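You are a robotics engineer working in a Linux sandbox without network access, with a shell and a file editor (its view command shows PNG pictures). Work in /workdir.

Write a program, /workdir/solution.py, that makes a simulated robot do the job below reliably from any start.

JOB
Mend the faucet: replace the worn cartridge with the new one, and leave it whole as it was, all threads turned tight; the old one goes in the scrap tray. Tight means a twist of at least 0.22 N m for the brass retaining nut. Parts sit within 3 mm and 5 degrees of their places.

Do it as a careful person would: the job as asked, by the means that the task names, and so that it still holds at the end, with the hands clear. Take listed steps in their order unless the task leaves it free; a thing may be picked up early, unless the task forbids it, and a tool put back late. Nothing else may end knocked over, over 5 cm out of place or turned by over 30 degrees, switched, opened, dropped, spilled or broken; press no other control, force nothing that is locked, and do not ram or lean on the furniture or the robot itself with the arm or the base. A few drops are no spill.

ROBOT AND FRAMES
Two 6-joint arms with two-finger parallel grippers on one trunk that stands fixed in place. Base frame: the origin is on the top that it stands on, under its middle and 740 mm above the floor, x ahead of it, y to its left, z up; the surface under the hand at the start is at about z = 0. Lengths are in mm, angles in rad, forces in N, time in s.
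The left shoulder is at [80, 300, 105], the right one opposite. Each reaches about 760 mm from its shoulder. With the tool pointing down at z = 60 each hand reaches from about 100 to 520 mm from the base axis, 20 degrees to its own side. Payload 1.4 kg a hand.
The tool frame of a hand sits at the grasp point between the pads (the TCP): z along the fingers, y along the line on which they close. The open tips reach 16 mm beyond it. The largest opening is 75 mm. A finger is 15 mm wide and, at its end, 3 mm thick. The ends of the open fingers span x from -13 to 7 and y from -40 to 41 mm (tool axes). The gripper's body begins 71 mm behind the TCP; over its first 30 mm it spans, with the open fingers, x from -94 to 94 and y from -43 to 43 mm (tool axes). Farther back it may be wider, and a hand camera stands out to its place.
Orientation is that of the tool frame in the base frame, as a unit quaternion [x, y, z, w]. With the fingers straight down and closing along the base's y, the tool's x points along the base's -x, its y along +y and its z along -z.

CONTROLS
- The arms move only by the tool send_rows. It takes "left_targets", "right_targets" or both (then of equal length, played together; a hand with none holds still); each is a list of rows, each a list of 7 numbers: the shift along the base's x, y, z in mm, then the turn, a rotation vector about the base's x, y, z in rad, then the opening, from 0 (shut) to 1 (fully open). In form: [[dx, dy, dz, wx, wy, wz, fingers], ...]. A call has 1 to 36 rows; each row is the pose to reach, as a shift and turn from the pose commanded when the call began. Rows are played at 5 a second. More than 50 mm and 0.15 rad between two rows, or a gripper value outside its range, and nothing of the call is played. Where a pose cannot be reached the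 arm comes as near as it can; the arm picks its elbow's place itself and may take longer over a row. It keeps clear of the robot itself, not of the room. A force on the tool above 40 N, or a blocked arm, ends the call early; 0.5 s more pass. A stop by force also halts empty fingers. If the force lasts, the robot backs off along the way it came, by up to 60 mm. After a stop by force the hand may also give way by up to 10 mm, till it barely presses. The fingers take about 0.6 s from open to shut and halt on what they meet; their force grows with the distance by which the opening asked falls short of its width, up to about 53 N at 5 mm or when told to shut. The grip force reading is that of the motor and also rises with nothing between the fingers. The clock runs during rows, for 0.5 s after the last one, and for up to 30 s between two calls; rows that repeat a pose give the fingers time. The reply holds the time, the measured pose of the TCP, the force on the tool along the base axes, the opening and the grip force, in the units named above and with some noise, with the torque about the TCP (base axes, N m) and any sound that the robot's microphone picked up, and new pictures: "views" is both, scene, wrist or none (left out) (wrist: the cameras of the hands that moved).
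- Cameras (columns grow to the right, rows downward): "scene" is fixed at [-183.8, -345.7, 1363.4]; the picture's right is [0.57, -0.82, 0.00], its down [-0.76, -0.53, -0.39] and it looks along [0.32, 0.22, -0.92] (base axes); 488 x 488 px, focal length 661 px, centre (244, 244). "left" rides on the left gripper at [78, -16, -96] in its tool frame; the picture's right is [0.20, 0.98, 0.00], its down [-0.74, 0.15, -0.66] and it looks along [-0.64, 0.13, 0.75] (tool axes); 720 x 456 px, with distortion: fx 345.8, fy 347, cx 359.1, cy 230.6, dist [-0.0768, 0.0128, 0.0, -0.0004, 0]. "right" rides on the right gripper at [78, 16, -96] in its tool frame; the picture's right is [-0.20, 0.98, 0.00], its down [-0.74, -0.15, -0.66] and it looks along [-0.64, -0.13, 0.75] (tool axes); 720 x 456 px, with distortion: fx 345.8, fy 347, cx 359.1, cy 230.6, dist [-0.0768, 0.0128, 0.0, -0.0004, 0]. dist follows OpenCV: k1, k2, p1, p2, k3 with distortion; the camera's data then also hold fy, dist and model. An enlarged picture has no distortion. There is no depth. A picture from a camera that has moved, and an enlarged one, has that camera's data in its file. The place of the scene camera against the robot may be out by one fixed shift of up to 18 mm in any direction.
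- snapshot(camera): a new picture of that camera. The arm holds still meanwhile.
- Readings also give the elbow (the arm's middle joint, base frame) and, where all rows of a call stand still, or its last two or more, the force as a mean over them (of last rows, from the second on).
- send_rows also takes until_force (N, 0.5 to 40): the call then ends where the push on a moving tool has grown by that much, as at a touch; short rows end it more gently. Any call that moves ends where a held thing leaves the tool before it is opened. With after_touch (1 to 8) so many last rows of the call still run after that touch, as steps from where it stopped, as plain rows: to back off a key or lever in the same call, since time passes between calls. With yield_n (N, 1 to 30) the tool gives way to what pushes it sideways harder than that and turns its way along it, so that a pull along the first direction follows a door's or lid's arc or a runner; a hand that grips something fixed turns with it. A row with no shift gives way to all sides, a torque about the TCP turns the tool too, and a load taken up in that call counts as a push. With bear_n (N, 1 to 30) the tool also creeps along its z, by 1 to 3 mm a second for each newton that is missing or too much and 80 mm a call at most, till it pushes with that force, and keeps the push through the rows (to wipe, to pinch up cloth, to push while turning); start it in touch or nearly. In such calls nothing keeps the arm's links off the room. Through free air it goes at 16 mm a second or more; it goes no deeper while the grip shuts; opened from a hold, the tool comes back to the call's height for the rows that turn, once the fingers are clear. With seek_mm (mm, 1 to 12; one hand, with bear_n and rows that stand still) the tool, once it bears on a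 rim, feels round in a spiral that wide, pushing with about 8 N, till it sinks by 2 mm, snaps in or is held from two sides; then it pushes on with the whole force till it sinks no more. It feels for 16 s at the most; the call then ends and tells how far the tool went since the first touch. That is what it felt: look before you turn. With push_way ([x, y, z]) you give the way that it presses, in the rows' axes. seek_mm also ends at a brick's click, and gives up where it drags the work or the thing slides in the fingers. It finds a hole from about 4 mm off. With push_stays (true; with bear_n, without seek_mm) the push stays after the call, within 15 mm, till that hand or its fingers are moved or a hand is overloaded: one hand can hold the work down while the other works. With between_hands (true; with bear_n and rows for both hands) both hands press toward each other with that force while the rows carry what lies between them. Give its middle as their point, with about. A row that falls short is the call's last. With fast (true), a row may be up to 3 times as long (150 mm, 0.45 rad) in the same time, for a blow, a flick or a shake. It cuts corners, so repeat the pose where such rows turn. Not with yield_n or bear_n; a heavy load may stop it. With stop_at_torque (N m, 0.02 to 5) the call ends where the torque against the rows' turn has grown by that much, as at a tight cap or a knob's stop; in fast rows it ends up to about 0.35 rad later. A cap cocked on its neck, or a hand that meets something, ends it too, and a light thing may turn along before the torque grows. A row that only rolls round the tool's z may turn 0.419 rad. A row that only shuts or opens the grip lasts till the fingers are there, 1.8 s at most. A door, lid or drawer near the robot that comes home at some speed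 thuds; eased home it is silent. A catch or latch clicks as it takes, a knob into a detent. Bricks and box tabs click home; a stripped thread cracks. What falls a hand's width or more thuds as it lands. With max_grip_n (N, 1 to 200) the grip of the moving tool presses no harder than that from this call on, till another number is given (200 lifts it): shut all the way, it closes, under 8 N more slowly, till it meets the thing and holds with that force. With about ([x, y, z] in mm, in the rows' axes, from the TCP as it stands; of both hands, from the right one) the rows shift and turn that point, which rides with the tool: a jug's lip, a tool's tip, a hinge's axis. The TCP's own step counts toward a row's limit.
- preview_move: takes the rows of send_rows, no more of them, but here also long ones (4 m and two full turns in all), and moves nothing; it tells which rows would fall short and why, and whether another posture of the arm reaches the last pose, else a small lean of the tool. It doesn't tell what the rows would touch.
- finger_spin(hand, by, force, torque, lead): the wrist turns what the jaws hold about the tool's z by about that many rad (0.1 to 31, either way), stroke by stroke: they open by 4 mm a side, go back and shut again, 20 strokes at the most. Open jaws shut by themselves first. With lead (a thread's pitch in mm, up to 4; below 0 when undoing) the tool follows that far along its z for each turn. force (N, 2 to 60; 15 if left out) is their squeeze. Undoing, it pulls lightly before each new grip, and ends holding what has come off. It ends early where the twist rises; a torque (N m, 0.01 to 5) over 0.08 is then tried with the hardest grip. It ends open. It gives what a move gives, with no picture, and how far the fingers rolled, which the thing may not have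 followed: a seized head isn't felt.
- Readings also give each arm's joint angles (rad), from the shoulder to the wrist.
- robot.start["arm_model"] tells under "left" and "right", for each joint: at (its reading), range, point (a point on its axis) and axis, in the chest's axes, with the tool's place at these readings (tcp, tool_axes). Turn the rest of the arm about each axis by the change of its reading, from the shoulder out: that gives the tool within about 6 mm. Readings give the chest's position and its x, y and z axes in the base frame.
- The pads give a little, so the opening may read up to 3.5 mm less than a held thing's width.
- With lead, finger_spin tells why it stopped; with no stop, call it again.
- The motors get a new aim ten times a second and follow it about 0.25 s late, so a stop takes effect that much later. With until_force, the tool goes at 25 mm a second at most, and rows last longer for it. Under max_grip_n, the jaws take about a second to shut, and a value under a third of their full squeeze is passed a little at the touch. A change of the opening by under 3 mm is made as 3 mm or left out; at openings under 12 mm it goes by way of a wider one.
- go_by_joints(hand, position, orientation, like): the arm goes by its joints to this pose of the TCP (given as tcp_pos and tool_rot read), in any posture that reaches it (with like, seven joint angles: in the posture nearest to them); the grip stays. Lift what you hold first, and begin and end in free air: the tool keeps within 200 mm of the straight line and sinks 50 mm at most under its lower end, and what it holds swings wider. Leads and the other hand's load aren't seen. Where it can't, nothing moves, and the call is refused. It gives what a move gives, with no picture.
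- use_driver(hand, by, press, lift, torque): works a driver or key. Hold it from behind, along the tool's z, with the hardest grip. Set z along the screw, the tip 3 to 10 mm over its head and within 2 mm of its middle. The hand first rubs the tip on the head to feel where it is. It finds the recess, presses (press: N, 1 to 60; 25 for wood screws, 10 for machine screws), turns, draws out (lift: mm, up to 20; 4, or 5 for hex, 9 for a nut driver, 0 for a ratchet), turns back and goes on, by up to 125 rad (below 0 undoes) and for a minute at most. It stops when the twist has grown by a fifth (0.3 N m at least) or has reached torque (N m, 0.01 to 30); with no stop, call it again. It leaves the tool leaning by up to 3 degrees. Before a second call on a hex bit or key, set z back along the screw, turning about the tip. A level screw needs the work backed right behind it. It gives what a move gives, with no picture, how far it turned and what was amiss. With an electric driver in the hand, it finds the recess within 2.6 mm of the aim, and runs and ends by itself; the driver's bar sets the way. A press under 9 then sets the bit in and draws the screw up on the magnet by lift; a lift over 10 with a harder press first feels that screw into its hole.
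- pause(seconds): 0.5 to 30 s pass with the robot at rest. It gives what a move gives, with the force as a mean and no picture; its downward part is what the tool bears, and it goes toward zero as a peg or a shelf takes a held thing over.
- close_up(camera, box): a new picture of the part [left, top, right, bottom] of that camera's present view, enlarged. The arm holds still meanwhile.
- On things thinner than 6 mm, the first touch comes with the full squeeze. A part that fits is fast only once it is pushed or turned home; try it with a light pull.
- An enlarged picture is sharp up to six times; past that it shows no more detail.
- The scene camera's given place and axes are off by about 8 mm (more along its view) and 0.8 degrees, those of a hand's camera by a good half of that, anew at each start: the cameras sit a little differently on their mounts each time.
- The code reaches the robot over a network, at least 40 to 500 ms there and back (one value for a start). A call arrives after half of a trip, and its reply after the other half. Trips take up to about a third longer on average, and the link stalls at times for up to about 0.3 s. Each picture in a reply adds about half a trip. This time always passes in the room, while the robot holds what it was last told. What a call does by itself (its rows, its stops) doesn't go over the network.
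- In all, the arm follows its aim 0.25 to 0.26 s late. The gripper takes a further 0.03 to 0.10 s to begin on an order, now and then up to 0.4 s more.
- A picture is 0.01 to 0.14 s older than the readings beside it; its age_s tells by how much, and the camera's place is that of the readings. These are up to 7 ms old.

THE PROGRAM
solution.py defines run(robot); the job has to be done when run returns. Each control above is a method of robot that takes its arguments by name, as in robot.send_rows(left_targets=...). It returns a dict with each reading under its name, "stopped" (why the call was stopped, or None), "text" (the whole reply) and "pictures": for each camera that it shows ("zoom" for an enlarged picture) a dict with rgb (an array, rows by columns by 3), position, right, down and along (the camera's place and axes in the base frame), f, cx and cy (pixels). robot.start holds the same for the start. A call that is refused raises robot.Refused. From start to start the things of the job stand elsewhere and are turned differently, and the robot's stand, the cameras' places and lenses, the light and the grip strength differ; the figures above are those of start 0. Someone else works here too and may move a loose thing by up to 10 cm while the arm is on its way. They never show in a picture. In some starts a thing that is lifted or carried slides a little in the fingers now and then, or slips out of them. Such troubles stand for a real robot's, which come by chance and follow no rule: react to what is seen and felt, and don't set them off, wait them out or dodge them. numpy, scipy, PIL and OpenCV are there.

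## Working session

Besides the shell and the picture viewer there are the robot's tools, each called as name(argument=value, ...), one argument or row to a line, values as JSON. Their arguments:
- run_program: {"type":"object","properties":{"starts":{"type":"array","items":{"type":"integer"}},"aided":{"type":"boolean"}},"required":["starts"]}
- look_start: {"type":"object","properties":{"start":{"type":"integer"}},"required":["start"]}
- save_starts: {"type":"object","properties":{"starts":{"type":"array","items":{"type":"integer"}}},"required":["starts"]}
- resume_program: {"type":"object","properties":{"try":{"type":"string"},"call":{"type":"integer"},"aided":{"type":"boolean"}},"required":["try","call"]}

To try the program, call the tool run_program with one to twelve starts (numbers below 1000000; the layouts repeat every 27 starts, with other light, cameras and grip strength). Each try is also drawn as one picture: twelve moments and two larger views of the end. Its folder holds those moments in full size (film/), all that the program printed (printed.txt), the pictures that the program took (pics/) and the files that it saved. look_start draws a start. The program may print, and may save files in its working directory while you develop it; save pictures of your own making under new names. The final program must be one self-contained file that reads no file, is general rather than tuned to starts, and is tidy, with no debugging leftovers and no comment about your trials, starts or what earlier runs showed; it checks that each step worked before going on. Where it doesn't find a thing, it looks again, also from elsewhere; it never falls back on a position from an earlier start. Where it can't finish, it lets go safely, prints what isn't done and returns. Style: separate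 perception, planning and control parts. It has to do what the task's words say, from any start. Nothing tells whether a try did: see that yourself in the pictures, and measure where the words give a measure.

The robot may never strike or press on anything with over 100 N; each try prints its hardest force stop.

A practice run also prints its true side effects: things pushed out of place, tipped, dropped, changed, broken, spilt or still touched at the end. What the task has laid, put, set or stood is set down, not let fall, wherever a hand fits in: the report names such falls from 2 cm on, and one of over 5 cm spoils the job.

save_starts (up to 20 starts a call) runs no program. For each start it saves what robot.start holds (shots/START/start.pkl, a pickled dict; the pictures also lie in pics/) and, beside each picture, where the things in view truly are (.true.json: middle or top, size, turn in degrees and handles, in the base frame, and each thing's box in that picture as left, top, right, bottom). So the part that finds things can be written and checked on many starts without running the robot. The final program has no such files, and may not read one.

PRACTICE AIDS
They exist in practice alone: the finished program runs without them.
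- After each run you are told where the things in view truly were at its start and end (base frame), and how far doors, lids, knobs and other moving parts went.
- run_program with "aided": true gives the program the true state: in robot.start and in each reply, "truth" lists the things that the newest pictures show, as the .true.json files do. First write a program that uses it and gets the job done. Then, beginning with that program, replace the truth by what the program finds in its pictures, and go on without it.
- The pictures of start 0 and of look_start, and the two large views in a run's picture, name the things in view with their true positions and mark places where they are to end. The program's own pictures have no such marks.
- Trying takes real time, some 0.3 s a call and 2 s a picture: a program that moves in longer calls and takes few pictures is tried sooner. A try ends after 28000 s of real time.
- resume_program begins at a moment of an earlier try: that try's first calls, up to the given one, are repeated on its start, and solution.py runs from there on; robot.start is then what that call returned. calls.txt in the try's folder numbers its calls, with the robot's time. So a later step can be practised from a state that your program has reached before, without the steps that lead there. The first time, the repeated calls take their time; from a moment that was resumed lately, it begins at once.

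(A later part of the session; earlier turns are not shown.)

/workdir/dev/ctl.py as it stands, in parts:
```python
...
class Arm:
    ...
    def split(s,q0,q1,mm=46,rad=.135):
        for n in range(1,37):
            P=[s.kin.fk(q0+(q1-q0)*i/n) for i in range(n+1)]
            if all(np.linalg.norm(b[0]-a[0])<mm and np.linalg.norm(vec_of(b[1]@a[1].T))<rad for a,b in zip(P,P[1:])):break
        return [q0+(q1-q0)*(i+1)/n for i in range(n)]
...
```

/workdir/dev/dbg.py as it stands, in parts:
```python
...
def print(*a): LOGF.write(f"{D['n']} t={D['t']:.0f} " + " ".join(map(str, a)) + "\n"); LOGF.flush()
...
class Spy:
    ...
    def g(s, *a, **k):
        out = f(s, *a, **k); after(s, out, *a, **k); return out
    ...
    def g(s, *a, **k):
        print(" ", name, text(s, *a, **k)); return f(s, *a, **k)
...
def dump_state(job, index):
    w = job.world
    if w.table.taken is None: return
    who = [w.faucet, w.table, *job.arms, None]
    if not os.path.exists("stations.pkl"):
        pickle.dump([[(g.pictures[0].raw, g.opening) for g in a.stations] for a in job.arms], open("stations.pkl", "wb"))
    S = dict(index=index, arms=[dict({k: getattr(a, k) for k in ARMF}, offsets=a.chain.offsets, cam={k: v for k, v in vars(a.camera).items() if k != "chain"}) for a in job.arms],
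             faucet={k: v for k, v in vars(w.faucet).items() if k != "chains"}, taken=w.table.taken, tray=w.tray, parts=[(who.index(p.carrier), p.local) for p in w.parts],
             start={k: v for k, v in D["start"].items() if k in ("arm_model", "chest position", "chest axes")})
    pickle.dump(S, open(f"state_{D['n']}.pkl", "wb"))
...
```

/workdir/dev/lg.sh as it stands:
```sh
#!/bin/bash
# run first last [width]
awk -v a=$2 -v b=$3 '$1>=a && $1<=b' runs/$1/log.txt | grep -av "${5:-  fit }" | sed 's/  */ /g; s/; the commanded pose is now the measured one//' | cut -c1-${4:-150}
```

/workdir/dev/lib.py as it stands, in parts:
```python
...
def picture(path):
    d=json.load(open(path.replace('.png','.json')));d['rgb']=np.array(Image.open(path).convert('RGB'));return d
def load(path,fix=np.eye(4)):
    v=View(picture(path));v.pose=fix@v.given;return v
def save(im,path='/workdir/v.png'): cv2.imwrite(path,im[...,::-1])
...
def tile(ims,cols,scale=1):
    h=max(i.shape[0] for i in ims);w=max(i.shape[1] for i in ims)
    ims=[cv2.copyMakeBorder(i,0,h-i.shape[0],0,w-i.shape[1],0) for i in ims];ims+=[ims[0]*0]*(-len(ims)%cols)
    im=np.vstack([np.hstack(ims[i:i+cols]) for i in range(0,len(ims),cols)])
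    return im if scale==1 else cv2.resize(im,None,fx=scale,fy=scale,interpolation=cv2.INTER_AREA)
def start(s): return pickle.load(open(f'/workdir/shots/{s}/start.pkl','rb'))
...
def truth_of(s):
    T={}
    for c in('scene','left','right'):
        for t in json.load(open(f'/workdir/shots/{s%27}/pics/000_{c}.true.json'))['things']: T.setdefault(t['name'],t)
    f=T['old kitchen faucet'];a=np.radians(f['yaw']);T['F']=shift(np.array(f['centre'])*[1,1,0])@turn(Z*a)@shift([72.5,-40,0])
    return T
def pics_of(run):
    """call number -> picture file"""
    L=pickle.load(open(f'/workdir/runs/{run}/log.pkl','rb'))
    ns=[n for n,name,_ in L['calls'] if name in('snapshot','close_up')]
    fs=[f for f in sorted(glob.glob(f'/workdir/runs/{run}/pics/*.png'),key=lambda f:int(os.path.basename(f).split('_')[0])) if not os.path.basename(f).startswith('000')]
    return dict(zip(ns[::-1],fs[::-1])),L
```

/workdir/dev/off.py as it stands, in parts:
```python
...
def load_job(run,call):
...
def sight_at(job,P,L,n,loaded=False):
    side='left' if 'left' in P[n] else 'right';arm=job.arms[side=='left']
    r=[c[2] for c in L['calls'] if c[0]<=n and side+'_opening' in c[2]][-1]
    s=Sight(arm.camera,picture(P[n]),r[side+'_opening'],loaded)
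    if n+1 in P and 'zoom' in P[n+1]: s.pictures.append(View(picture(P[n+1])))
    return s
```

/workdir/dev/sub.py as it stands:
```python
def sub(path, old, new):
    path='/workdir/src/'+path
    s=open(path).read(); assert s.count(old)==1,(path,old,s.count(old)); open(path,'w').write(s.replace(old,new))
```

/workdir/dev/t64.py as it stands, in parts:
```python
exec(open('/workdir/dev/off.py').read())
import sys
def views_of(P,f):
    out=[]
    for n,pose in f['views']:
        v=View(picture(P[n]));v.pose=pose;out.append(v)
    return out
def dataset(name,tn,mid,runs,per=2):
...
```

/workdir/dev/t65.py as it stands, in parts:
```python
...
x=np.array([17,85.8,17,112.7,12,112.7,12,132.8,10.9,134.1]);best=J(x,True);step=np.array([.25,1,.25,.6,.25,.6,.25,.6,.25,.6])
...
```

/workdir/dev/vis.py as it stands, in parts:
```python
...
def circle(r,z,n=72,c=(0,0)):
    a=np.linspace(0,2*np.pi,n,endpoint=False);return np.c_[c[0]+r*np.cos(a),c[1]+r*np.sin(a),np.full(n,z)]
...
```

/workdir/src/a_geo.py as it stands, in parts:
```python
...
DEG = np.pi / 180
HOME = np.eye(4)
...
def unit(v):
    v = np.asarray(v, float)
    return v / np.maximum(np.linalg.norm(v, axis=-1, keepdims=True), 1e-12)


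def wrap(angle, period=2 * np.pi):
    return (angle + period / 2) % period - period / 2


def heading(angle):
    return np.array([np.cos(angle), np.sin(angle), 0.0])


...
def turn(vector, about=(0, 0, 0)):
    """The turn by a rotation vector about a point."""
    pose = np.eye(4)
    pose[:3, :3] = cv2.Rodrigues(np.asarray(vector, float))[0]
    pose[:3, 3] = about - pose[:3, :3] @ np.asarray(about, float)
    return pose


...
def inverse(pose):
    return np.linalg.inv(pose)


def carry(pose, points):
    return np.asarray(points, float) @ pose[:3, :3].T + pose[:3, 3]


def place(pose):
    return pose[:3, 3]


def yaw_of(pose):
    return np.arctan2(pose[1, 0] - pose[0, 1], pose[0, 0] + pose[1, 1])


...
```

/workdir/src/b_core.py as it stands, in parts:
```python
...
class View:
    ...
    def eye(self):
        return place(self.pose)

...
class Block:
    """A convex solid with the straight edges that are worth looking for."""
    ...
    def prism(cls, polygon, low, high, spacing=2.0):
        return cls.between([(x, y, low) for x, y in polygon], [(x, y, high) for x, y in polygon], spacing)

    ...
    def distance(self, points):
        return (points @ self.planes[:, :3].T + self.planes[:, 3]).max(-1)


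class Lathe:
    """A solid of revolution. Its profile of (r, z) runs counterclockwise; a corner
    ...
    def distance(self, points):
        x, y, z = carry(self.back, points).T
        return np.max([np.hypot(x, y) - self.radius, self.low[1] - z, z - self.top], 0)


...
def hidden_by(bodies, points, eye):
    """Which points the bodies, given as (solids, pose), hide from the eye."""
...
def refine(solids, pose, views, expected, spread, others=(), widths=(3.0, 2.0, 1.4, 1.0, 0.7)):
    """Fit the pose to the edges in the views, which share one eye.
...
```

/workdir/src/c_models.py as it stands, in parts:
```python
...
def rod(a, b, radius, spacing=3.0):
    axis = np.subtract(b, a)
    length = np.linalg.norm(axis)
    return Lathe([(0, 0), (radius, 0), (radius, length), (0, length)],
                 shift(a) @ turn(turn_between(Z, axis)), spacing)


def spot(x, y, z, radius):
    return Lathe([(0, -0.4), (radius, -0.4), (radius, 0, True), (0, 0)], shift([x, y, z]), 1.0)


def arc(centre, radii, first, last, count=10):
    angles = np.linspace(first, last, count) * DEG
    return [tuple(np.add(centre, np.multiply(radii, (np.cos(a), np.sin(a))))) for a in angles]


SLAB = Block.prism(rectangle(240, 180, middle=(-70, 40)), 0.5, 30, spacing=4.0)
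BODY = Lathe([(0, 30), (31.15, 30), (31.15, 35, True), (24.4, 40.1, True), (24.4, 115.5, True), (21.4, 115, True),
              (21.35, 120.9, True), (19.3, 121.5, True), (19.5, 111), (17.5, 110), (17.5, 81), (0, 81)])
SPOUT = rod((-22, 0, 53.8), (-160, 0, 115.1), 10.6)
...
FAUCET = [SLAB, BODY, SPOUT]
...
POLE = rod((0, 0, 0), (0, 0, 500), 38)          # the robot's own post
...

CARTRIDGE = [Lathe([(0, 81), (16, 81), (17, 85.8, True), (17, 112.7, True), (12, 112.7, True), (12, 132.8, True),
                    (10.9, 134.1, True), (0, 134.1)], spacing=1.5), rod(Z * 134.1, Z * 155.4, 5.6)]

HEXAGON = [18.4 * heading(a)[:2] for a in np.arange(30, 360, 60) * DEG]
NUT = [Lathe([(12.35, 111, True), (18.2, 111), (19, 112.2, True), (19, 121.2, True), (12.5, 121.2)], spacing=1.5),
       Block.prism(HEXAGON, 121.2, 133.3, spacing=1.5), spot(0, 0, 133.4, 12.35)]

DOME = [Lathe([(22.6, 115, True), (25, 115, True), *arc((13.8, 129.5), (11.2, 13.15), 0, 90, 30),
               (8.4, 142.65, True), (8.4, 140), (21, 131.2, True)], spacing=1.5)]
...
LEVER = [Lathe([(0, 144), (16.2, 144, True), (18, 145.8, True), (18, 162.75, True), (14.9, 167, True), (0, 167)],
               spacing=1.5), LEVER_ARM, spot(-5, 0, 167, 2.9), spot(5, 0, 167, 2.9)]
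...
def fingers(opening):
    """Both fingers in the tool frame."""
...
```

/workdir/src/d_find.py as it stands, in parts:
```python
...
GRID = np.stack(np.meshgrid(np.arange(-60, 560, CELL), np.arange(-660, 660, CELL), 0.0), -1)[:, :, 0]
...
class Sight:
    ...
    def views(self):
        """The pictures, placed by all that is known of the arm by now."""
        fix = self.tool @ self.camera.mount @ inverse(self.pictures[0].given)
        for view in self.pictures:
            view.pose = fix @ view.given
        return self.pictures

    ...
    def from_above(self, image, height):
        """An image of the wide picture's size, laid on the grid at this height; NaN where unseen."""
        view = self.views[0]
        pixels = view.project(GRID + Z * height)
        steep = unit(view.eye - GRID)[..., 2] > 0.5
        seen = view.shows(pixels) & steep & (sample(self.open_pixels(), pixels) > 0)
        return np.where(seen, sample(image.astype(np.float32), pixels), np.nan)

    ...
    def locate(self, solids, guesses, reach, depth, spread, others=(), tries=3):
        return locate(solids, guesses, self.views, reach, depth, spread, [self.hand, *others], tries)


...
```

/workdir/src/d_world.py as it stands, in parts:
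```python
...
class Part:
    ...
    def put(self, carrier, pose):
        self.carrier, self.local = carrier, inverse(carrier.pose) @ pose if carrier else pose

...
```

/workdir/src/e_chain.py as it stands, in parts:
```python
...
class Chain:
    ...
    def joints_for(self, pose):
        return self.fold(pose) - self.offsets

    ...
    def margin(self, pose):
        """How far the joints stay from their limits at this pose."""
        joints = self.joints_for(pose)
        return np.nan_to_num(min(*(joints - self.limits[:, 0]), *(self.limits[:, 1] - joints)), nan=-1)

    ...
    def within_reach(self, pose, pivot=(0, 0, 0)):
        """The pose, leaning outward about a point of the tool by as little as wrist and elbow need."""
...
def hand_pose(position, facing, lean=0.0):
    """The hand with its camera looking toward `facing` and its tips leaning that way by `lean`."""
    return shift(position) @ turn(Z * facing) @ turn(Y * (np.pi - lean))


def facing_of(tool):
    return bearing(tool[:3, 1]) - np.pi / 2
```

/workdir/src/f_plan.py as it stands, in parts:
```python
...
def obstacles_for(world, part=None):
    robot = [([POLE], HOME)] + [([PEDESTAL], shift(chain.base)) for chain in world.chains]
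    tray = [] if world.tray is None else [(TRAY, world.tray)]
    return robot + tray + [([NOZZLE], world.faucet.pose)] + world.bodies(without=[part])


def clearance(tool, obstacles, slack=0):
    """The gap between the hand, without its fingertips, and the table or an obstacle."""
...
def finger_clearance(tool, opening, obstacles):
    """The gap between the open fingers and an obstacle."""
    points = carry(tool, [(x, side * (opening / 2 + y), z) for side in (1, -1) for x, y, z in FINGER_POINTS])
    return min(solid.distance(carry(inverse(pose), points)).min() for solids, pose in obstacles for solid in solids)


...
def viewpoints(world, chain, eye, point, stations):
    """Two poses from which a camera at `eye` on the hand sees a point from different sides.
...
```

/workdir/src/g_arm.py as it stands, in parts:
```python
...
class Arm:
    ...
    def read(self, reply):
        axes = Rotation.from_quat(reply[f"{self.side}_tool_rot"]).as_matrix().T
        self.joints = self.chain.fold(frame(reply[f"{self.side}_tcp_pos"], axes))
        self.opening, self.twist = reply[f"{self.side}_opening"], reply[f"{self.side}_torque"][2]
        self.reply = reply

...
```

```bash
cd /workdir; cat > dev/t66.py <<'E'
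exec(open('/workdir/dev/t65.py').read().split("S=dataset")[0])
def gauge_set(name,tn,runs):
    S=[]
    for f in sorted(sum((glob.glob(f'runs/{r}_*/log.pkl') for r in runs),[])):
        run=f.split('/')[1];P,L=pics_of(run);F=L['fits'];c=[]
        for a,b in zip(F,F[1:]):
            if 'FAUCET' in a['solids'] and b['solids']==name and b['reach']==0 and b['truth']:
                t={x['name']:x for x in b['truth']}.get(tn)
                if t and t['tilt']<3: c.append((a,b,t))
        for a,b,t in (c[:1]+c[-4:] if len(c)>4 else c):
            S.append(dict(run=run,views=views_of(P,b),b=b,F=a['out'][0],others=[(fingers(b['opening']),b['tool']),(FAUCET,a['out'][0])],z=t['centre'][2]))
    return S
def gev(S,m):
    R=[]
    for s in S:
        b=s['b'];p,sh=locate(m,b['guesses'],s['views'],0,0,b['spread'],s['others']);R.append([s['z'],(inverse(s['F'])@p)[2,3],sh])
    return np.array(R)
if __name__=='__main__':
    S=gauge_set('CARTRIDGE','new cartridge',['034','035'])
    new=[Lathe([(0,81),(16,81),(17.4,84.2,True),(17.4,112.1,True),(12,113.4,True),(11.75,132.8,True),(10.9,134.1,True),(0,134.1)],spacing=1.5),rod(Z*134.1,Z*155.4,5.6)]
    for m in (CARTRIDGE,new):
        R=gev(S,m)
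        for z in np.unique(R[:,0]): A=R[R[:,0]==z];print(z,len(A),'lift mean %.2f sd %.2f min %.1f max %.1f share %.2f min %.2f'%(A[:,1].mean(),A[:,1].std(),A[:,1].min(),A[:,1].max(),A[:,2].mean(),A[:,2].min()))
        print()
E
python3 dev/t66.py; bash dev/lg.sh 035_start50 268 322 150 'suspects\|fit \|travel' | head -60
```

```text
117.0 88 lift mean -0.18 sd 0.56 min -1.3 max 0.9 share 0.65 min 0.41
119.0 1 lift mean 1.82 sd 0.00 min 1.8 max 1.8 share 0.44 min 0.44
120.0 17 lift mean 4.20 sd 1.11 min 1.8 max 5.7 share 0.56 min 0.41
121.0 2 lift mean 2.16 sd 0.64 min 1.5 max 2.8 share 0.55 min 0.51

117.0 88 lift mean -0.46 sd 0.56 min -1.5 max 0.6 share 0.65 min 0.45
119.0 1 lift mean 1.08 sd 0.00 min 1.1 max 1.1 share 0.49 min 0.49
120.0 17 lift mean 4.21 sd 1.13 min 1.7 max 5.5 share 0.61 min 0.45
121.0 2 lift mean 1.93 sd 0.69 min 1.2 max 2.6 share 0.58 min 0.51

268 t=593 settle [0.0 -0.4 -0.2 0.0 0.2 0.0] sag [0.6 2.6 5.0 0.2 0.7 0.0]
270 t=593 see new cartridge True [155.2 -69.2 161.9] tilt 0 T [149.0, -77.0, 152.0] yaw -120.0 tilt 2 z [112.0, 192.0]
271 t=597 settle [-0.1 -1.2 0.3 0.1 0.0 -0.0] sag [0.2 1.3 5.4 2.3 1.1 -0.1]
273 t=597 see new cartridge True [155.7 -70.0 162.1] tilt 1 T [149.0, -78.0, 153.0] yaw -120.0 tilt 2 z [113.0, 193.0]
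274 t=602 settle [0.3 -0.3 0.7 0.2 0.0 -0.3] sag [-0.2 0.1 4.6 2.8 1.4 -0.2]
276 t=602 see new cartridge True [156.1 -68.8 162.2] tilt 1 T [149.0, -77.0, 153.0] yaw -120.0 tilt 2 z [113.0, 193.0]
277 t=606 settle [-0.6 0.3 0.1 0.1 0.1 0.1] sag [1.0 -0.1 4.4 2.7 0.3 0.1]
279 t=606 see new cartridge True [155.6 -68.5 161.4] tilt 1 T [149.0, -77.0, 152.0] yaw -120.0 tilt 2 z [112.0, 193.0]
280 t=610 slide z=143.3 push 0 [-1.4 -0.4 1.2 -0.0 0.2 0.1] f [1 2 3]
285 t=615 gauge new cartridge lift 3.4 yaw -149.9 T [147.0, -77.0, 120.0] yaw -121.0 tilt 3 z [80.0, 161.0]
288 t=618 see new cartridge True [154.7 -68.5 129.0] tilt 0 T [147.0, -77.0, 120.0] yaw -121.0 tilt 3 z [80.0, 161.0]
289 t=623 settle [0.8 0.7 0.3 0.2 0.0 -0.2] sag [0.2 0.0 3.0 1.4 0.9 -0.0]
291 t=626 shut 22.7 23.1 49.9
292 t=627 ! send_rows stopped in row 3 (right hand): the torque grew by the amount asked
292 t=627 stroke True lift 3.4 twist 0.07 open 22.9 [1.1 1.0 -0.3 0.0 0.6 164.7]
294 t=627 gauge new cartridge lift 0.4 yaw -146.6 T [147.0, -77.0, 120.0] yaw -118.0 tilt 3 z [80.0, 161.0]
295 t=629 roll 0.020 twist -0.04 j6 1.384
296 t=630 roll 0.020 twist 0.02 j6 1.362
297 t=631 roll 0.020 twist -0.07 j6 1.350
298 t=632 roll 0.020 twist -0.07 j6 1.327
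299 t=633 roll 0.020 twist -0.08 j6 1.319
300 t=634 roll 0.020 twist -0.15 j6 1.309
301 t=635 roll 0.020 twist -0.18 j6 1.292
302 t=636 roll 0.020 twist -0.17 j6 1.272
303 t=637 roll 0.020 twist -0.14 j6 1.246
304 t=638 roll 0.020 twist -0.19 j6 1.231
305 t=639 roll 0.020 twist -0.22 j6 1.212
307 t=641 roll -0.070 twist 0.06 j6 1.262
314 t=653 gauge new cartridge lift 4.3 yaw -146.6 T [147.0, -77.0, 120.0] yaw -111.0 tilt 3 z [80.0, 160.0]
317 t=658 gauge new cartridge lift 3.3 yaw -146.6 T [147.0, -77.0, 120.0] yaw -111.0 tilt 3 z [80.0, 160.0]
320 t=664 gauge new cartridge lift 3.1 yaw -146.6 T [147.0, -77.0, 120.0] yaw -111.0 tilt 3 z [80.0, 160.0]
320 t=664 Trouble: the new cartridge is not down in its seat.
```

```bash
cd /workdir; cat > dev/t67.py <<'E'
exec(open('/workdir/dev/t66.py').read().split("if __name__")[0])
S=dataset('NUT','brass retaining nut',122,['034','035']);S=S[1::2]+S[::6];G=[s for s in gauge_set('NUT','brass retaining nut',['034','035']) if s['z']==122][::3]
Tb=[]
for f in sorted(glob.glob('runs/03[45]_*/log.pkl')):
    P,L=pics_of(f.split('/')[1]);c=[b for b in L['fits'] if b['solids']=='NUT' and b['reach']==30 and b['out'][1]>.55 and len(b['views'])>1]
    Tb+=[dict(views=views_of(P,b),pose=b['out'][0],others=[(fingers(b['opening']),b['tool'])]) for b in c[-1:]]
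print(len(S),len(Tb),len(G))
def model(x):
    r0,z0,r1,z1,rh,z2,ri=x;H=[rh*heading(a)[:2] for a in np.arange(30,360,60)*DEG]
    return [Lathe([(ri,111,True),(18.2,111),(r0,z0,True),(r1,z1,True),(12.5,z1)],spacing=1.5),Block.prism(H,z1,z2,spacing=1.5),spot(0,0,z2+.1,ri)]
def ev(S,solids,mid=122):
    R=[]
    for s in S:
        p,sh=refine(solids,s['pose'],s['views'],s['pose'],[5,5,5,.2,.2,.1],s['others'],widths=(2,1.4,1,.7,.7))
        e=turn(-Z*s['fa'])[:3,:3]@(s['true']-carry(p,Z*mid));up=turn(-Z*s['fa'])[:3,:3]@(p[:3,2]-s['F'][:3,2])
        R.append([*e,s['tilt']-np.linalg.norm(up)/DEG,up[0]/DEG,sh])
    return np.array(R)
def J(x,show=False):
    m=model(x);R=ev(S,m);sh=np.mean([refine(m,s['pose'],s['views'],s['pose'],[15,15,15,.2,.2,.1],s['others'],widths=(1.4,1,.7))[1] for s in Tb]);M=R.mean(0)
    j=-(M[5]+sh)/2+.015*(M[0]**2+M[2]**2+(R[:,3]**2).mean()*.7)
    if show: g=gev(G,m);print(np.round(x,2),M,'sd',R.std(0)[:4],'table %.3f J %.4f'%(sh,j),'gauge %.2f %.2f sh %.2f'%(g[:,1].mean(),g[:,1].std(),g[:,2].mean()),flush=True)
    return j
x=np.array([19,112.2,19,121.2,18.4,133.3,12.35]);best=J(x,True);step=np.array([.15,.4,.15,.4,.15,.4,.15])
D=[np.eye(7)[i] for i in range(7)]+[np.array(v,float) for v in ([1,0,1,0,0,0,0],[1,0,1,0,1,0,0],[1,0,1,0,1,0,1],[0,1,0,1,0,1,0])]
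t0=time.time()
for it in range(6):
    imp=False
    for d in D:
        for sg in (1,-1):
            ok=False
            while (j:=J(x+sg*d*step))<best-1e-4: x,best,ok,imp=x+sg*d*step,j,True,True
            if ok: break
    J(x,True)
    if not imp or it%2: step/=1.6
    if time.time()-t0>420: break
E
timeout 570 python3 dev/t67.py
```

```text
30 22 15
[ 19.   112.2   19.   121.2   18.4  133.3   12.35] [ 0.65  0.04 -0.55  0.33 -0.16  0.81] sd [0.36 0.4  0.37 0.55] table 0.874 J -0.8282 gauge 0.29 0.08 sh 0.73
[ 19.15 111.8   19.15 121.2   18.4  133.3   12.35] [-0.04  0.08 -0.01  0.   -0.71  0.82] sd [0.36 0.4  0.4  0.5 ] table 0.869 J -0.8414 gauge 0.29 0.08 sh 0.74
[ 19.15 111.8   19.15 121.2   18.4  133.3   12.35] [-0.04  0.08 -0.01  0.   -0.71  0.82] sd [0.36 0.4  0.4  0.5 ] table 0.869 J -0.8414 gauge 0.29 0.08 sh 0.74
[ 19.06 112.05  19.15 121.45  18.4  133.55  12.35] [ 0.13  0.07  0.1   0.14 -0.55  0.82] sd [0.35 0.4  0.39 0.51] table 0.872 J -0.8420 gauge 0.04 0.08 sh 0.74
[ 19.06 112.05  19.15 121.45  18.4  133.55  12.35] [ 0.13  0.07  0.1   0.14 -0.55  0.82] sd [0.35 0.4  0.39 0.51] table 0.872 J -0.8420 gauge 0.04 0.08 sh 0.74
[ 19.11 111.74  19.21 121.29  18.46 133.24  12.41] [-0.03  0.08 -0.02  0.2  -0.48  0.82] sd [0.36 0.4  0.39 0.51] table 0.872 J -0.8444 gauge 0.29 0.08 sh 0.75
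[ 19.11 111.74  19.21 121.29  18.52 133.24  12.41] [-0.08  0.08  0.04  0.26 -0.38  0.82] sd [0.36 0.4  0.39 0.52] table 0.875 J -0.8446 gauge 0.27 0.08 sh 0.75
```

```bash
cd /workdir; python3 - <<'E'
exec(open('/workdir/dev/sub.py').read())
sub('c_models.py','''CARTRIDGE = [Lathe([(0, 81), (16, 81), (17, 85.8, True), (17, 112.7, True), (12, 112.7, True), (12, 132.8, True),
                    (10.9, 134.1, True), (0, 134.1)], spacing=1.5), rod(Z * 134.1, Z * 155.4, 5.6)]
''','''CARTRIDGE = [Lathe([(0, 81), (16, 81), (17.4, 84.2, True), (17.4, 112.1, True), (12, 113.4, True),
                    (11.75, 132.8, True), (10.9, 134.1, True), (0, 134.1)], spacing=1.5),
             rod(Z * 134.1, Z * 155.4, 5.6)]
''')
sub('c_models.py','''HEXAGON = [18.4 *''','''HEXAGON = [18.5 *''')
sub('c_models.py','''NUT = [Lathe([(12.35, 111, True), (18.2, 111), (19, 112.2, True), (19, 121.2, True), (12.5, 121.2)], spacing=1.5),
       Block.prism(HEXAGON, 121.2, 133.3, spacing=1.5), spot(0, 0, 133.4, 12.35)]''','''NUT = [Lathe([(12.4, 111, True), (18.2, 111), (19.1, 111.8, True), (19.2, 121.3, True), (12.5, 121.3)], spacing=1.5),
       Block.prism(HEXAGON, 121.3, 133.25, spacing=1.5), spot(0, 0, 133.35, 12.4)]''')
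E
cat > dev/t68.py <<'E'
exec(open('/workdir/dev/t66.py').read().split("if __name__")[0])
S=dataset('DOME','chrome dome',128.8,['034','035'])
for r in (25,24.9,24.8):
    m=[Lathe([(22.6,115,True),(r,115,True),*arc((13.8,129.5),(r-13.8,13.15),0,90,30),(8.4,142.65,True),(8.4,140),(21,131.2,True)],spacing=1.5)]
    R=ev(S,m,128.8);print(r,R.mean(0),R.std(0))
R=[]
for f in sorted(glob.glob('runs/03[345]_*/log.pkl')):
    L=pickle.load(open(f,'rb'));F=L['fits'];T=truth_of(int(f.split('start')[1].split('/')[0]));c=[]
    ax=np.mean([np.array(T['chrome dome']['centre'][:2],float),place(T['F'])[:2]],0)
    for a,b in zip(F,F[1:]):
        if 'FAUCET' in a['solids'] and b['solids']=='LEVER' and a['views'][0][0]==b['views'][0][0] and b['reach']==10 and b['spread'][0]<3 and b['truth'] and b['out'][1]>.5:
            t={x['name']:x for x in b['truth']}.get('faucet lever');Fp,P=a['out'][0],b['out'][0]
            if not t or t['tilt']>6: continue
            hub=np.array(t['centre'],float)+turn(Z*t['yaw']*DEG)[:3,:3]@[0,33.5,0]-[*ax,0]
            est=carry(turn(Z*yaw_of(Fp))@inverse(Fp)@P,Z*155.5)
            c.append([*turn(-Z*facing_of(b['tool']))[:3,:3]@(hub-est),*turn(-Z*t['yaw']*DEG)[:2,:2]@(hub-est)[:2],wrap((t['yaw']-T['old kitchen faucet']['yaw'])*DEG-yaw_of(inverse(Fp)@P))/DEG,t['tilt'],b['out'][1]])
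    if c: R.append(np.mean(c,0))
R=np.array(R);print('lever fwd,left,up,x,y,yaw,tilt,share',len(R),R.mean(0),R.std(0))
E
python3 dev/t68.py
```

```text
25 [-0.4   0.34  0.83  0.16 -0.69  0.74] [0.42 0.45 0.45 0.89 1.39 0.03]
24.9 [-0.08  0.31  0.46  0.19 -0.65  0.74] [0.41 0.44 0.49 0.87 1.37 0.03]
24.8 [ 0.23  0.28  0.12  0.19 -0.64  0.73] [0.39 0.43 0.51 0.84 1.36 0.03]
lever fwd,left,up,x,y,yaw,tilt,share 31 [ 0.04 -0.06 -0.33 -0.09 -0.06  0.28  0.62  0.78] [0.5  0.38 0.41 0.36 0.5  1.46 0.39 0.05]
```

```bash
cd /workdir; python3 - <<'E'
exec(open('/workdir/dev/sub.py').read())
sub('c_models.py','(22.6, 115, True), (25, 115, True), *arc((13.8, 129.5), (11.2, 13.15), 0, 90, 30)','(22.6, 115, True), (24.9, 115, True), *arc((13.8, 129.5), (11.1, 13.15), 0, 90, 30)')
E
rm -f v.png; cat > dev/t69.py <<'E'
exec(open('/workdir/dev/off.py').read())
run='035_start72';P,L=pics_of(run);job=load_job(run,90);w=job.world;part=w.lever;part.put(None,part.pose)
print(start(0)['arm_model']['left']['range'],job.arms[1].chain.limits)
ims=[]
for n in (85,87,89,95):
    s=sight_at(job,P,L,n);ims.append(cv2.resize(s.views[0].rgb,None,fx=.72,fy=.72,interpolation=cv2.INTER_AREA))
for n in (90,93): ims.append(cv2.resize(picture(P[n])['rgb'],None,fx=.72,fy=.72,interpolation=cv2.INTER_AREA))
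save(tile(ims,2))
E
python3 dev/t69.py
```

```text
[[-2.58309, 3.01942], [-1.53589, 2.05949], [0.0, 0.0], [0.03491, 3.05433], [-1.53589, 1.53589], [0.03491, 3.10669], [-2.05949, 2.05949]] [[-1.55  1.55]
 [-1.54  2.06]
 [ 0.5   3.05]
 [-1.54  1.54]
 [ 0.03  3.11]
 [-2.06  2.06]]
```

View /workdir/v.png

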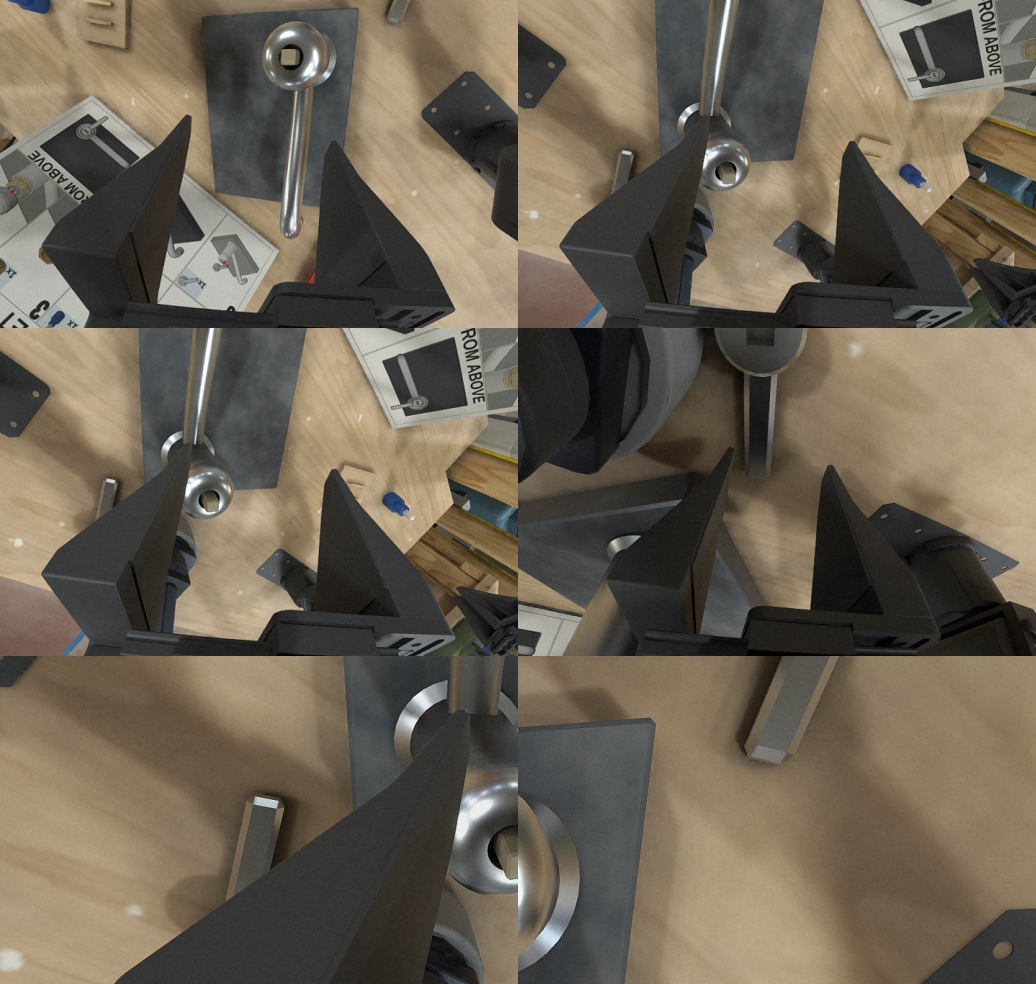

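```bash
cd /workdir; cat dev/t55.py; python3 dev/t55.py 035; for r in 028 029 030 031 032 033 034; do python3 dev/t55.py $r; done 2>&1 | cut -c1-170
```

```text
import pickle,glob,re,sys,numpy as np
for r in sorted(glob.glob('/workdir/runs/%s_start*'%sys.argv[1])):
    try: L=pickle.load(open(r+'/log.pkl','rb'));lines=open(r+'/log.txt',errors='ignore').read().splitlines()
    except Exception: continue
    C={n:c for n,_,c in L['calls']}
    for i,l in enumerate(lines):
        m=re.match(r'(\d+) .*row (\d+) \((\w+) hand\): the held thing left',l)
        if not m: continue
        n=int(m[1]);p=np.round(C[n][m[3]+'_tcp_pos']);prev=[x for x in lines[:i] if 'lift_off' in x or 'take_over' in x][-1].split()
        name=prev[-1] if prev[-1]!='cartridge' else prev[-2];T={'lever':'faucet lever','dome':'chrome dome','nut':'brass retaining nut'}.get(name,name+' cartridge')
        seen=[t for k in sorted(C) if k>n+3 for t in C[k].get('truth') or [] if t['name']==T][:1]
        print(r[-11:],n,'t=%.0f'%C[n]['t'],name,'row',m[2],'at',p,'->',[(t['centre'],t['tilt']) for t in seen],[round(float(np.hypot(*(np.array(t['centre'])-p)[:2]))) for t in seen])
035_start65 218 t=418 worn row 6 at [346.  32. 212.] -> [([245.0, 37.0, 50.0], 90)] [101]
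035_start65 737 t=1618 new row 8 at [ 292. -344.  100.] -> [([245.0, -357.0, 18.0], 90)] [49]
035_start65 865 t=1836 nut row 12 at [ 355. -281.  215.] -> [([367.0, -306.0, 19.0], 90)] [28]
035_start66 200 t=359 new row 8 at [ 392. -210.  104.] -> [([389.0, -200.0, 38.0], 10)] [10]
035_start72 72 t=148 lever row 5 at [136.  52. 212.] -> [([-1.0, 83.0, 11.0], 179)] [140]
035_start87 214 t=405 worn row 5 at [228.  14. 219.] -> [([254.0, -104.0, 50.0], 90)] [121]
035_start87 430 t=808 nut row 5 at [ 339. -300.  193.] -> [([340.0, -300.0, 11.0], 0)] [1]
Traceback (most recent call last):
  File "/workdir/dev/t55.py", line 9, in <module>
    n=int(m[1]);p=np.round(C[n][m[3]+'_tcp_pos']);prev=[x for x in lines[:i] if 'lift_off' in x or 'take_over' in x][-1].split()
                                                       ~~~~~~~~~~~~~~~~~~~~~~~~~~~~~~~~~~~~~~~~~~~~~~~~~~~~~~~~~~~~~^^^^
IndexError: list index out of range
032_start31 61 t=115 new row 9 at [ 346. -317.   69.] -> [([351.0, -320.0, 18.0], 90)] [6]
032_start35 73 t=113 lever row 4 at [262.  91. 216.] -> [([86.0, 47.0, 11.0], 179)] [181]
032_start35 175 t=284 worn row 8 at [202.  37. 183.] -> [([204.0, 36.0, 117.0], 0)] [2]
032_start39 147 t=291 nut row 6 at [ 293. -128.  219.] -> [([266.0, -142.0, 20.0], 0)] [30]
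032_start40 86 t=158 dome row 10 at [ 176. -173.  182.] -> [([172.0, -158.0, 130.0], 0)] [16]
032_start40 141 t=264 dome row 16 at [ 380. -339.  208.] -> [([232.0, -258.0, 14.0], 180)] [169]
032_start40 256 t=491 nut row 8 at [ 176. -181.  190.] -> [([172.0, -158.0, 128.0], 0)] [23]
032_start47 85 t=144 new row 6 at [ 308. -301.  204.] -> [([298.0, -284.0, 18.0], 90)] [20]
032_start47 255 t=412 new row 5 at [ 236. -208.  216.] -> [([226.0, -171.0, 29.0], 68)] [38]
033_start31 279 t=536 nut row 9 at [ 196. -496.  217.] -> [([126.0, -519.0, 18.0], 104)] [74]
033_start31 340 t=667 nut row 9 at [232. 163.  83.] -> [([231.0, 165.0, 11.0], 0)] [2]
033_start33 113 t=244 lever row 33 at [ 182. -515.   61.] -> [([224.0, -479.0, 11.0], 179)] [55]
033_start33 470 t=972 nut row 13 at [ 294. -245.  181.] -> [([353.0, -222.0, 11.0], 0)] [63]
033_start33 714 t=1388 nut row 10 at [ 248. -151.  224.] -> [([305.0, -141.0, 11.0], 0)] [58]
033_start38 455 t=900 worn row 5 at [364. 447.  61.] -> [([389.0, 439.0, 28.0], 77)] [26]
033_start43 155 t=300 nut row 31 at [ 341. -432.  138.] -> [([401.0, -482.0, 11.0], 0)] [78]
033_start47 239 t=449 nut row 6 at [224. -90. 190.] -> [([226.0, -93.0, 128.0], 0)] [4]
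034_start52 264 t=433 nut row 9 at [ 323. -481.  226.] -> [([323.0, -526.0, 18.0], 104)] [45]
034_start56 172 t=360 worn row 10 at [198.  -1. 199.] -> [([208.0, -2.0, 120.0], 4)] [10]
034_start56 191 t=398 worn row 9 at [200.  -2. 199.] -> [([208.0, -2.0, 120.0], 4)] [8]
034_start58 415 t=751 dome row 6 at [ 324. -487.  214.] -> [([489.0, -525.0, 14.0], 180)] [169]
034_start62 197 t=417 worn row 4 at [408. 416. 150.] -> [([440.0, 392.0, 18.0], 90)] [40]
```

```bash
cd /workdir; rm -f v.png; cat > dev/t70.py <<'E'
exec(open('/workdir/dev/off.py').read())
job=load_job('035_start72',60);w=job.world;ims=[]
for a in job.arms:
    n=sum(np.isfinite(s.from_above(np.ones(s.pictures[0].rgb.shape[:2]),0)) for s in a.stations)
    im=cv2.applyColorMap((np.minimum(n,4)*60).astype(np.uint8),cv2.COLORMAP_VIRIDIS)[...,::-1].copy();im=cv2.resize(im,None,fx=3,fy=3,interpolation=cv2.INTER_NEAREST)
    def px(x,y): return int((x+60)/4*3),int((y+660)/4*3)
    cv2.circle(im,px(0,0),28,(255,0,0),2)
    for y in(-300,300): cv2.circle(im,px(60,y),48,(255,0,0),2)
    for x in range(-40,200,40):
        for y in range(-200,201,40):
            p=np.array([x,y,18.]);V=viewpoints(w,a.chain,place(a.camera.mount),p,[])
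            cv2.circle(im,px(x,y),4,(255,255,255) if V else (255,0,0),-1)
    ims.append(im)
save(np.hstack(ims))
E
python3 dev/t70.py
```

```text
(no output)
```

View /workdir/v.png

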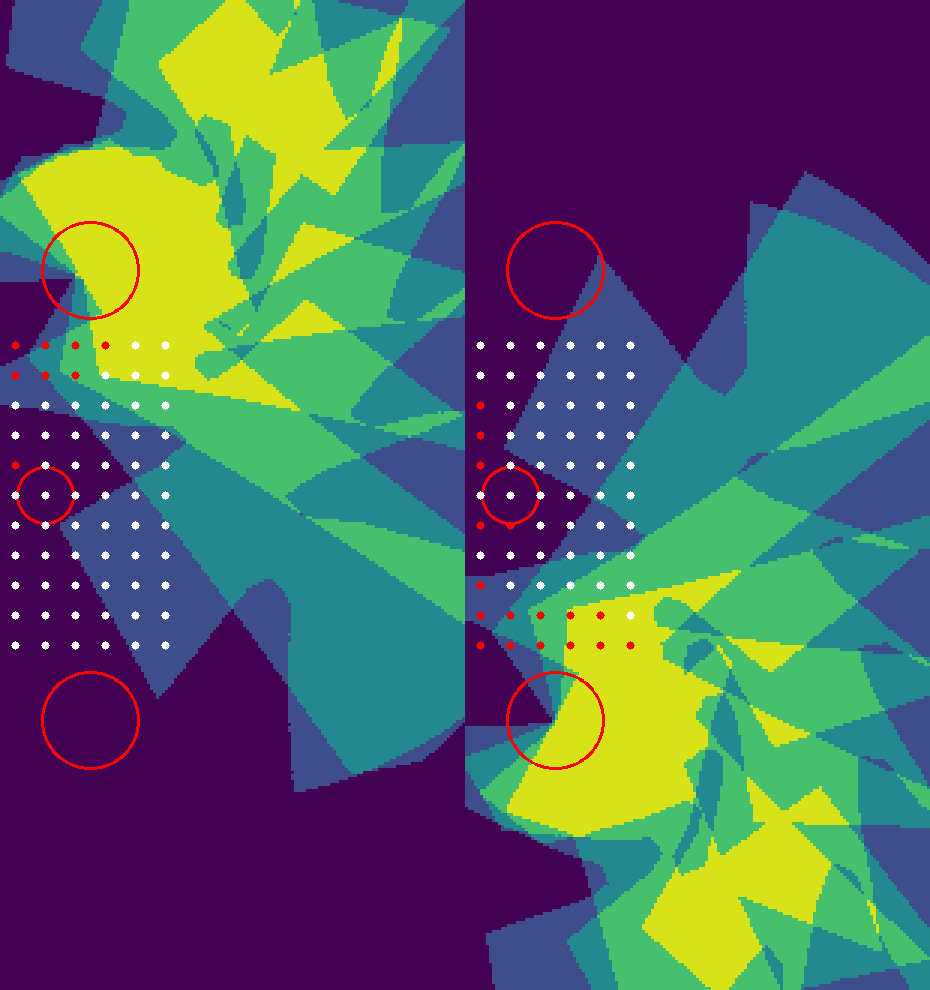

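```bash
cd /workdir; cat > dev/t71.py <<'E'
exec(open('/workdir/dev/off.py').read())
import copy
job=load_job('035_start72',60);w=job.world
def fake_sight(a,pose):
    s=copy.copy(a.stations[0]);s.pictures=[copy.copy(s.pictures[0])];s.joints=a.chain.joints_for(pose);return s
area=(GRID[...,0]>-40)&(GRID[...,0]<170)&(np.abs(GRID[...,1])<200)&(np.hypot(GRID[...,0],GRID[...,1])>60)
Fs=[truth_of(n)['F'] for n in range(0,27,2)]
def cover(s):
    c=np.isfinite(s.from_above(np.ones(s.pictures[0].rgb.shape[:2]),0))[area];eye=s.views[0].eye
    return np.array([c&~hidden_by([([BODY,SPOUT,*DOME],F),([POLE],HOME)],GRID[area]+Z*10,eye)&~(hidden_by([([SLAB],F)],GRID[area]+Z*10,eye)&(SLAB.distance(carry(inverse(F),GRID[area]+Z*10))>0)) for F in Fs])
base=sum(cover(s).astype(int) for a in job.arms for s in a.stations);near=(GRID[area][:,0]<90)&(np.abs(GRID[area][:,1])<130)
print('now',(base>0).mean(),(base>0)[:,near].mean())
R=[]
for az,out,dz,face,lean in itertools.product((-60,-70,-80),(190,215,240),(225,),(60,90,110),(-25,-40)):
    add=0;info=[]
    try:
        for a in job.arms:
            s=a.sense;p=a.chain.within_reach(hand_pose(a.chain.base+out*heading(s*az*DEG)+dz*Z,s*(az+face)*DEG,lean*DEG))
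            info+=[a.chain.margin(p),clearance(p,[([POLE],HOME)]),min(clearance(p,[(FAUCET+LEVER,F)]) for F in Fs),min(finger_clearance(p,75,[(FAUCET+LEVER,F)]) for F in Fs)];add=add+cover(fake_sight(a,p))
    except Trouble: continue
    R.append((((base+add)>0)[:,near].mean(),((base+add)>0).mean(),az,out,face,lean,*np.min(np.reshape(info,(2,4)),0)))
for r in sorted(R)[::-1][:22]: print(np.round(r,2))
E
python3 dev/t71.py; cat > dev/t72.py <<'E'
exec(open('/workdir/dev/off.py').read())
job=load_job('035_start72',80);w=job.world;w.lever.put(None,w.lever.pose)
for a in job.arms:
  for p in ([60,99,18.],[20,80,18.],[-20,70,18.]):
    p=np.array(p);e=place(a.camera.mount)
    for st in ([],a.stations):
        V=viewpoints(w,a.chain,e,p,st);print(a.side,p,len(st),[(place(v).round().tolist(),round(np.arccos(unit(carry(v,e)-p)[2])/DEG),round(np.arccos(min(1,unit(carry(v,e)-p)@unit(v[:3,:3]@e)))/DEG),int(hidden_by(obstacles_for(w)+[(fingers(75),v)],p[None],carry(v,e))[0])) for v in V])
E
python3 dev/t72.py
```

```text
now 0.8991893511655048 0.7317395130536815
[  1.     1.   -80.   190.   110.   -40.     0.03  79.65  47.62  25.43]
[  1.     1.   -80.   215.   110.   -25.     0.03  37.69  63.9   30.97]
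[  1.     0.99 -80.   240.    90.   -40.     0.03  48.05  53.02  26.86]
[  1.     0.99 -70.   215.   110.   -40.     0.03  90.81  46.54  30.87]
[  1.     0.99 -60.   215.   110.   -40.     0.03 119.76  46.54  30.87]
[  1.     0.99 -80.   215.   110.   -40.     0.03  63.03  46.54  29.44]
[  1.     0.99 -80.   240.   110.   -25.     0.03  23.49  63.82  33.42]
[  1.     0.99 -80.   240.   110.   -40.     0.03  53.12  46.81  32.9 ]
[  1.     0.99 -70.   240.   110.   -40.     0.03  88.47  46.81  31.85]
[  1.     0.99 -70.   240.   110.   -25.     0.03  59.11  65.31  32.37]
[  1.     0.99 -60.   240.   110.   -40.     0.03 119.83  46.81  33.49]
[  1.     1.   -70.   190.   110.   -40.     0.03  95.96  47.62  26.88]
[  1.     0.99 -60.   240.   110.   -25.     0.03  91.65  65.31  33.79]
[  1.     0.99 -80.   215.    90.   -40.     0.03  67.31  55.44  25.39]
[  0.99   0.99 -70.   215.   110.   -25.     0.03  64.28  63.9   32.47]
[  0.99   0.99 -80.   190.   110.   -25.     0.03  56.72  62.52  27.93]
[  0.98   0.99 -60.   190.   110.   -40.     0.03 116.9   47.62  26.88]
[  0.95   0.98 -70.   240.    90.   -40.     0.03  76.75  53.02  26.48]
[  0.95   0.98 -60.   215.   110.   -25.     0.03  93.47  63.9   31.42]
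[  0.94   0.97 -80.   240.    90.   -25.     0.03  24.88  67.85  29.75]
[  0.93   0.97 -70.   190.   110.   -25.     0.03  74.6   62.52  29.42]
[  0.91   0.97 -80.   190.    90.   -40.     0.03  91.8   59.09  26.59]
right [60. 99. 18.] 0 [([189.0, -39.0, 208.0], 45, 0, 0), ([149.0, -167.0, 208.0], 56, 0, 0)]
right [60. 99. 18.] 9 [([189.0, -39.0, 208.0], 45, 0, 0), ([149.0, -167.0, 208.0], 56, 0, 0)]
right [20. 80. 18.] 0 [([204.0, -0.0, 208.0], 47, 0, 0), ([151.0, -150.0, 208.0], 54, 0, 0)]
right [20. 80. 18.] 9 [([204.0, -0.0, 208.0], 47, 0, 0), ([151.0, -150.0, 208.0], 54, 0, 0)]
right [-20.  70.  18.] 0 [([174.0, -11.0, 208.0], 48, 0, 0), ([142.0, -117.0, 208.0], 52, 0, 1)]
right [-20.  70.  18.] 9 [([174.0, -11.0, 208.0], 48, 0, 0), ([142.0, -117.0, 208.0], 52, 0, 1)]
left [60. 99. 18.] 0 []
left [60. 99. 18.] 9 [([198.0, 85.0, 224.0], 27, 32, 0), ([187.0, 87.0, 223.0], 14, 38, 0)]
left [20. 80. 18.] 0 [([-12.0, 152.0, 148.0], 31, 0, 0), ([19.0, 121.0, 208.0], 12, 0, 0)]
left [20. 80. 18.] 9 [([-12.0, 152.0, 148.0], 31, 0, 0), ([19.0, 121.0, 208.0], 12, 0, 0)]
left [-20.  70.  18.] 0 [([-41.0, 139.0, 148.0], 29, 0, 0), ([-20.0, 113.0, 208.0], 13, 0, 0)]
left [-20.  70.  18.] 9 [([-41.0, 139.0, 148.0], 29, 0, 0), ([-20.0, 113.0, 208.0], 13, 0, 0)]
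```

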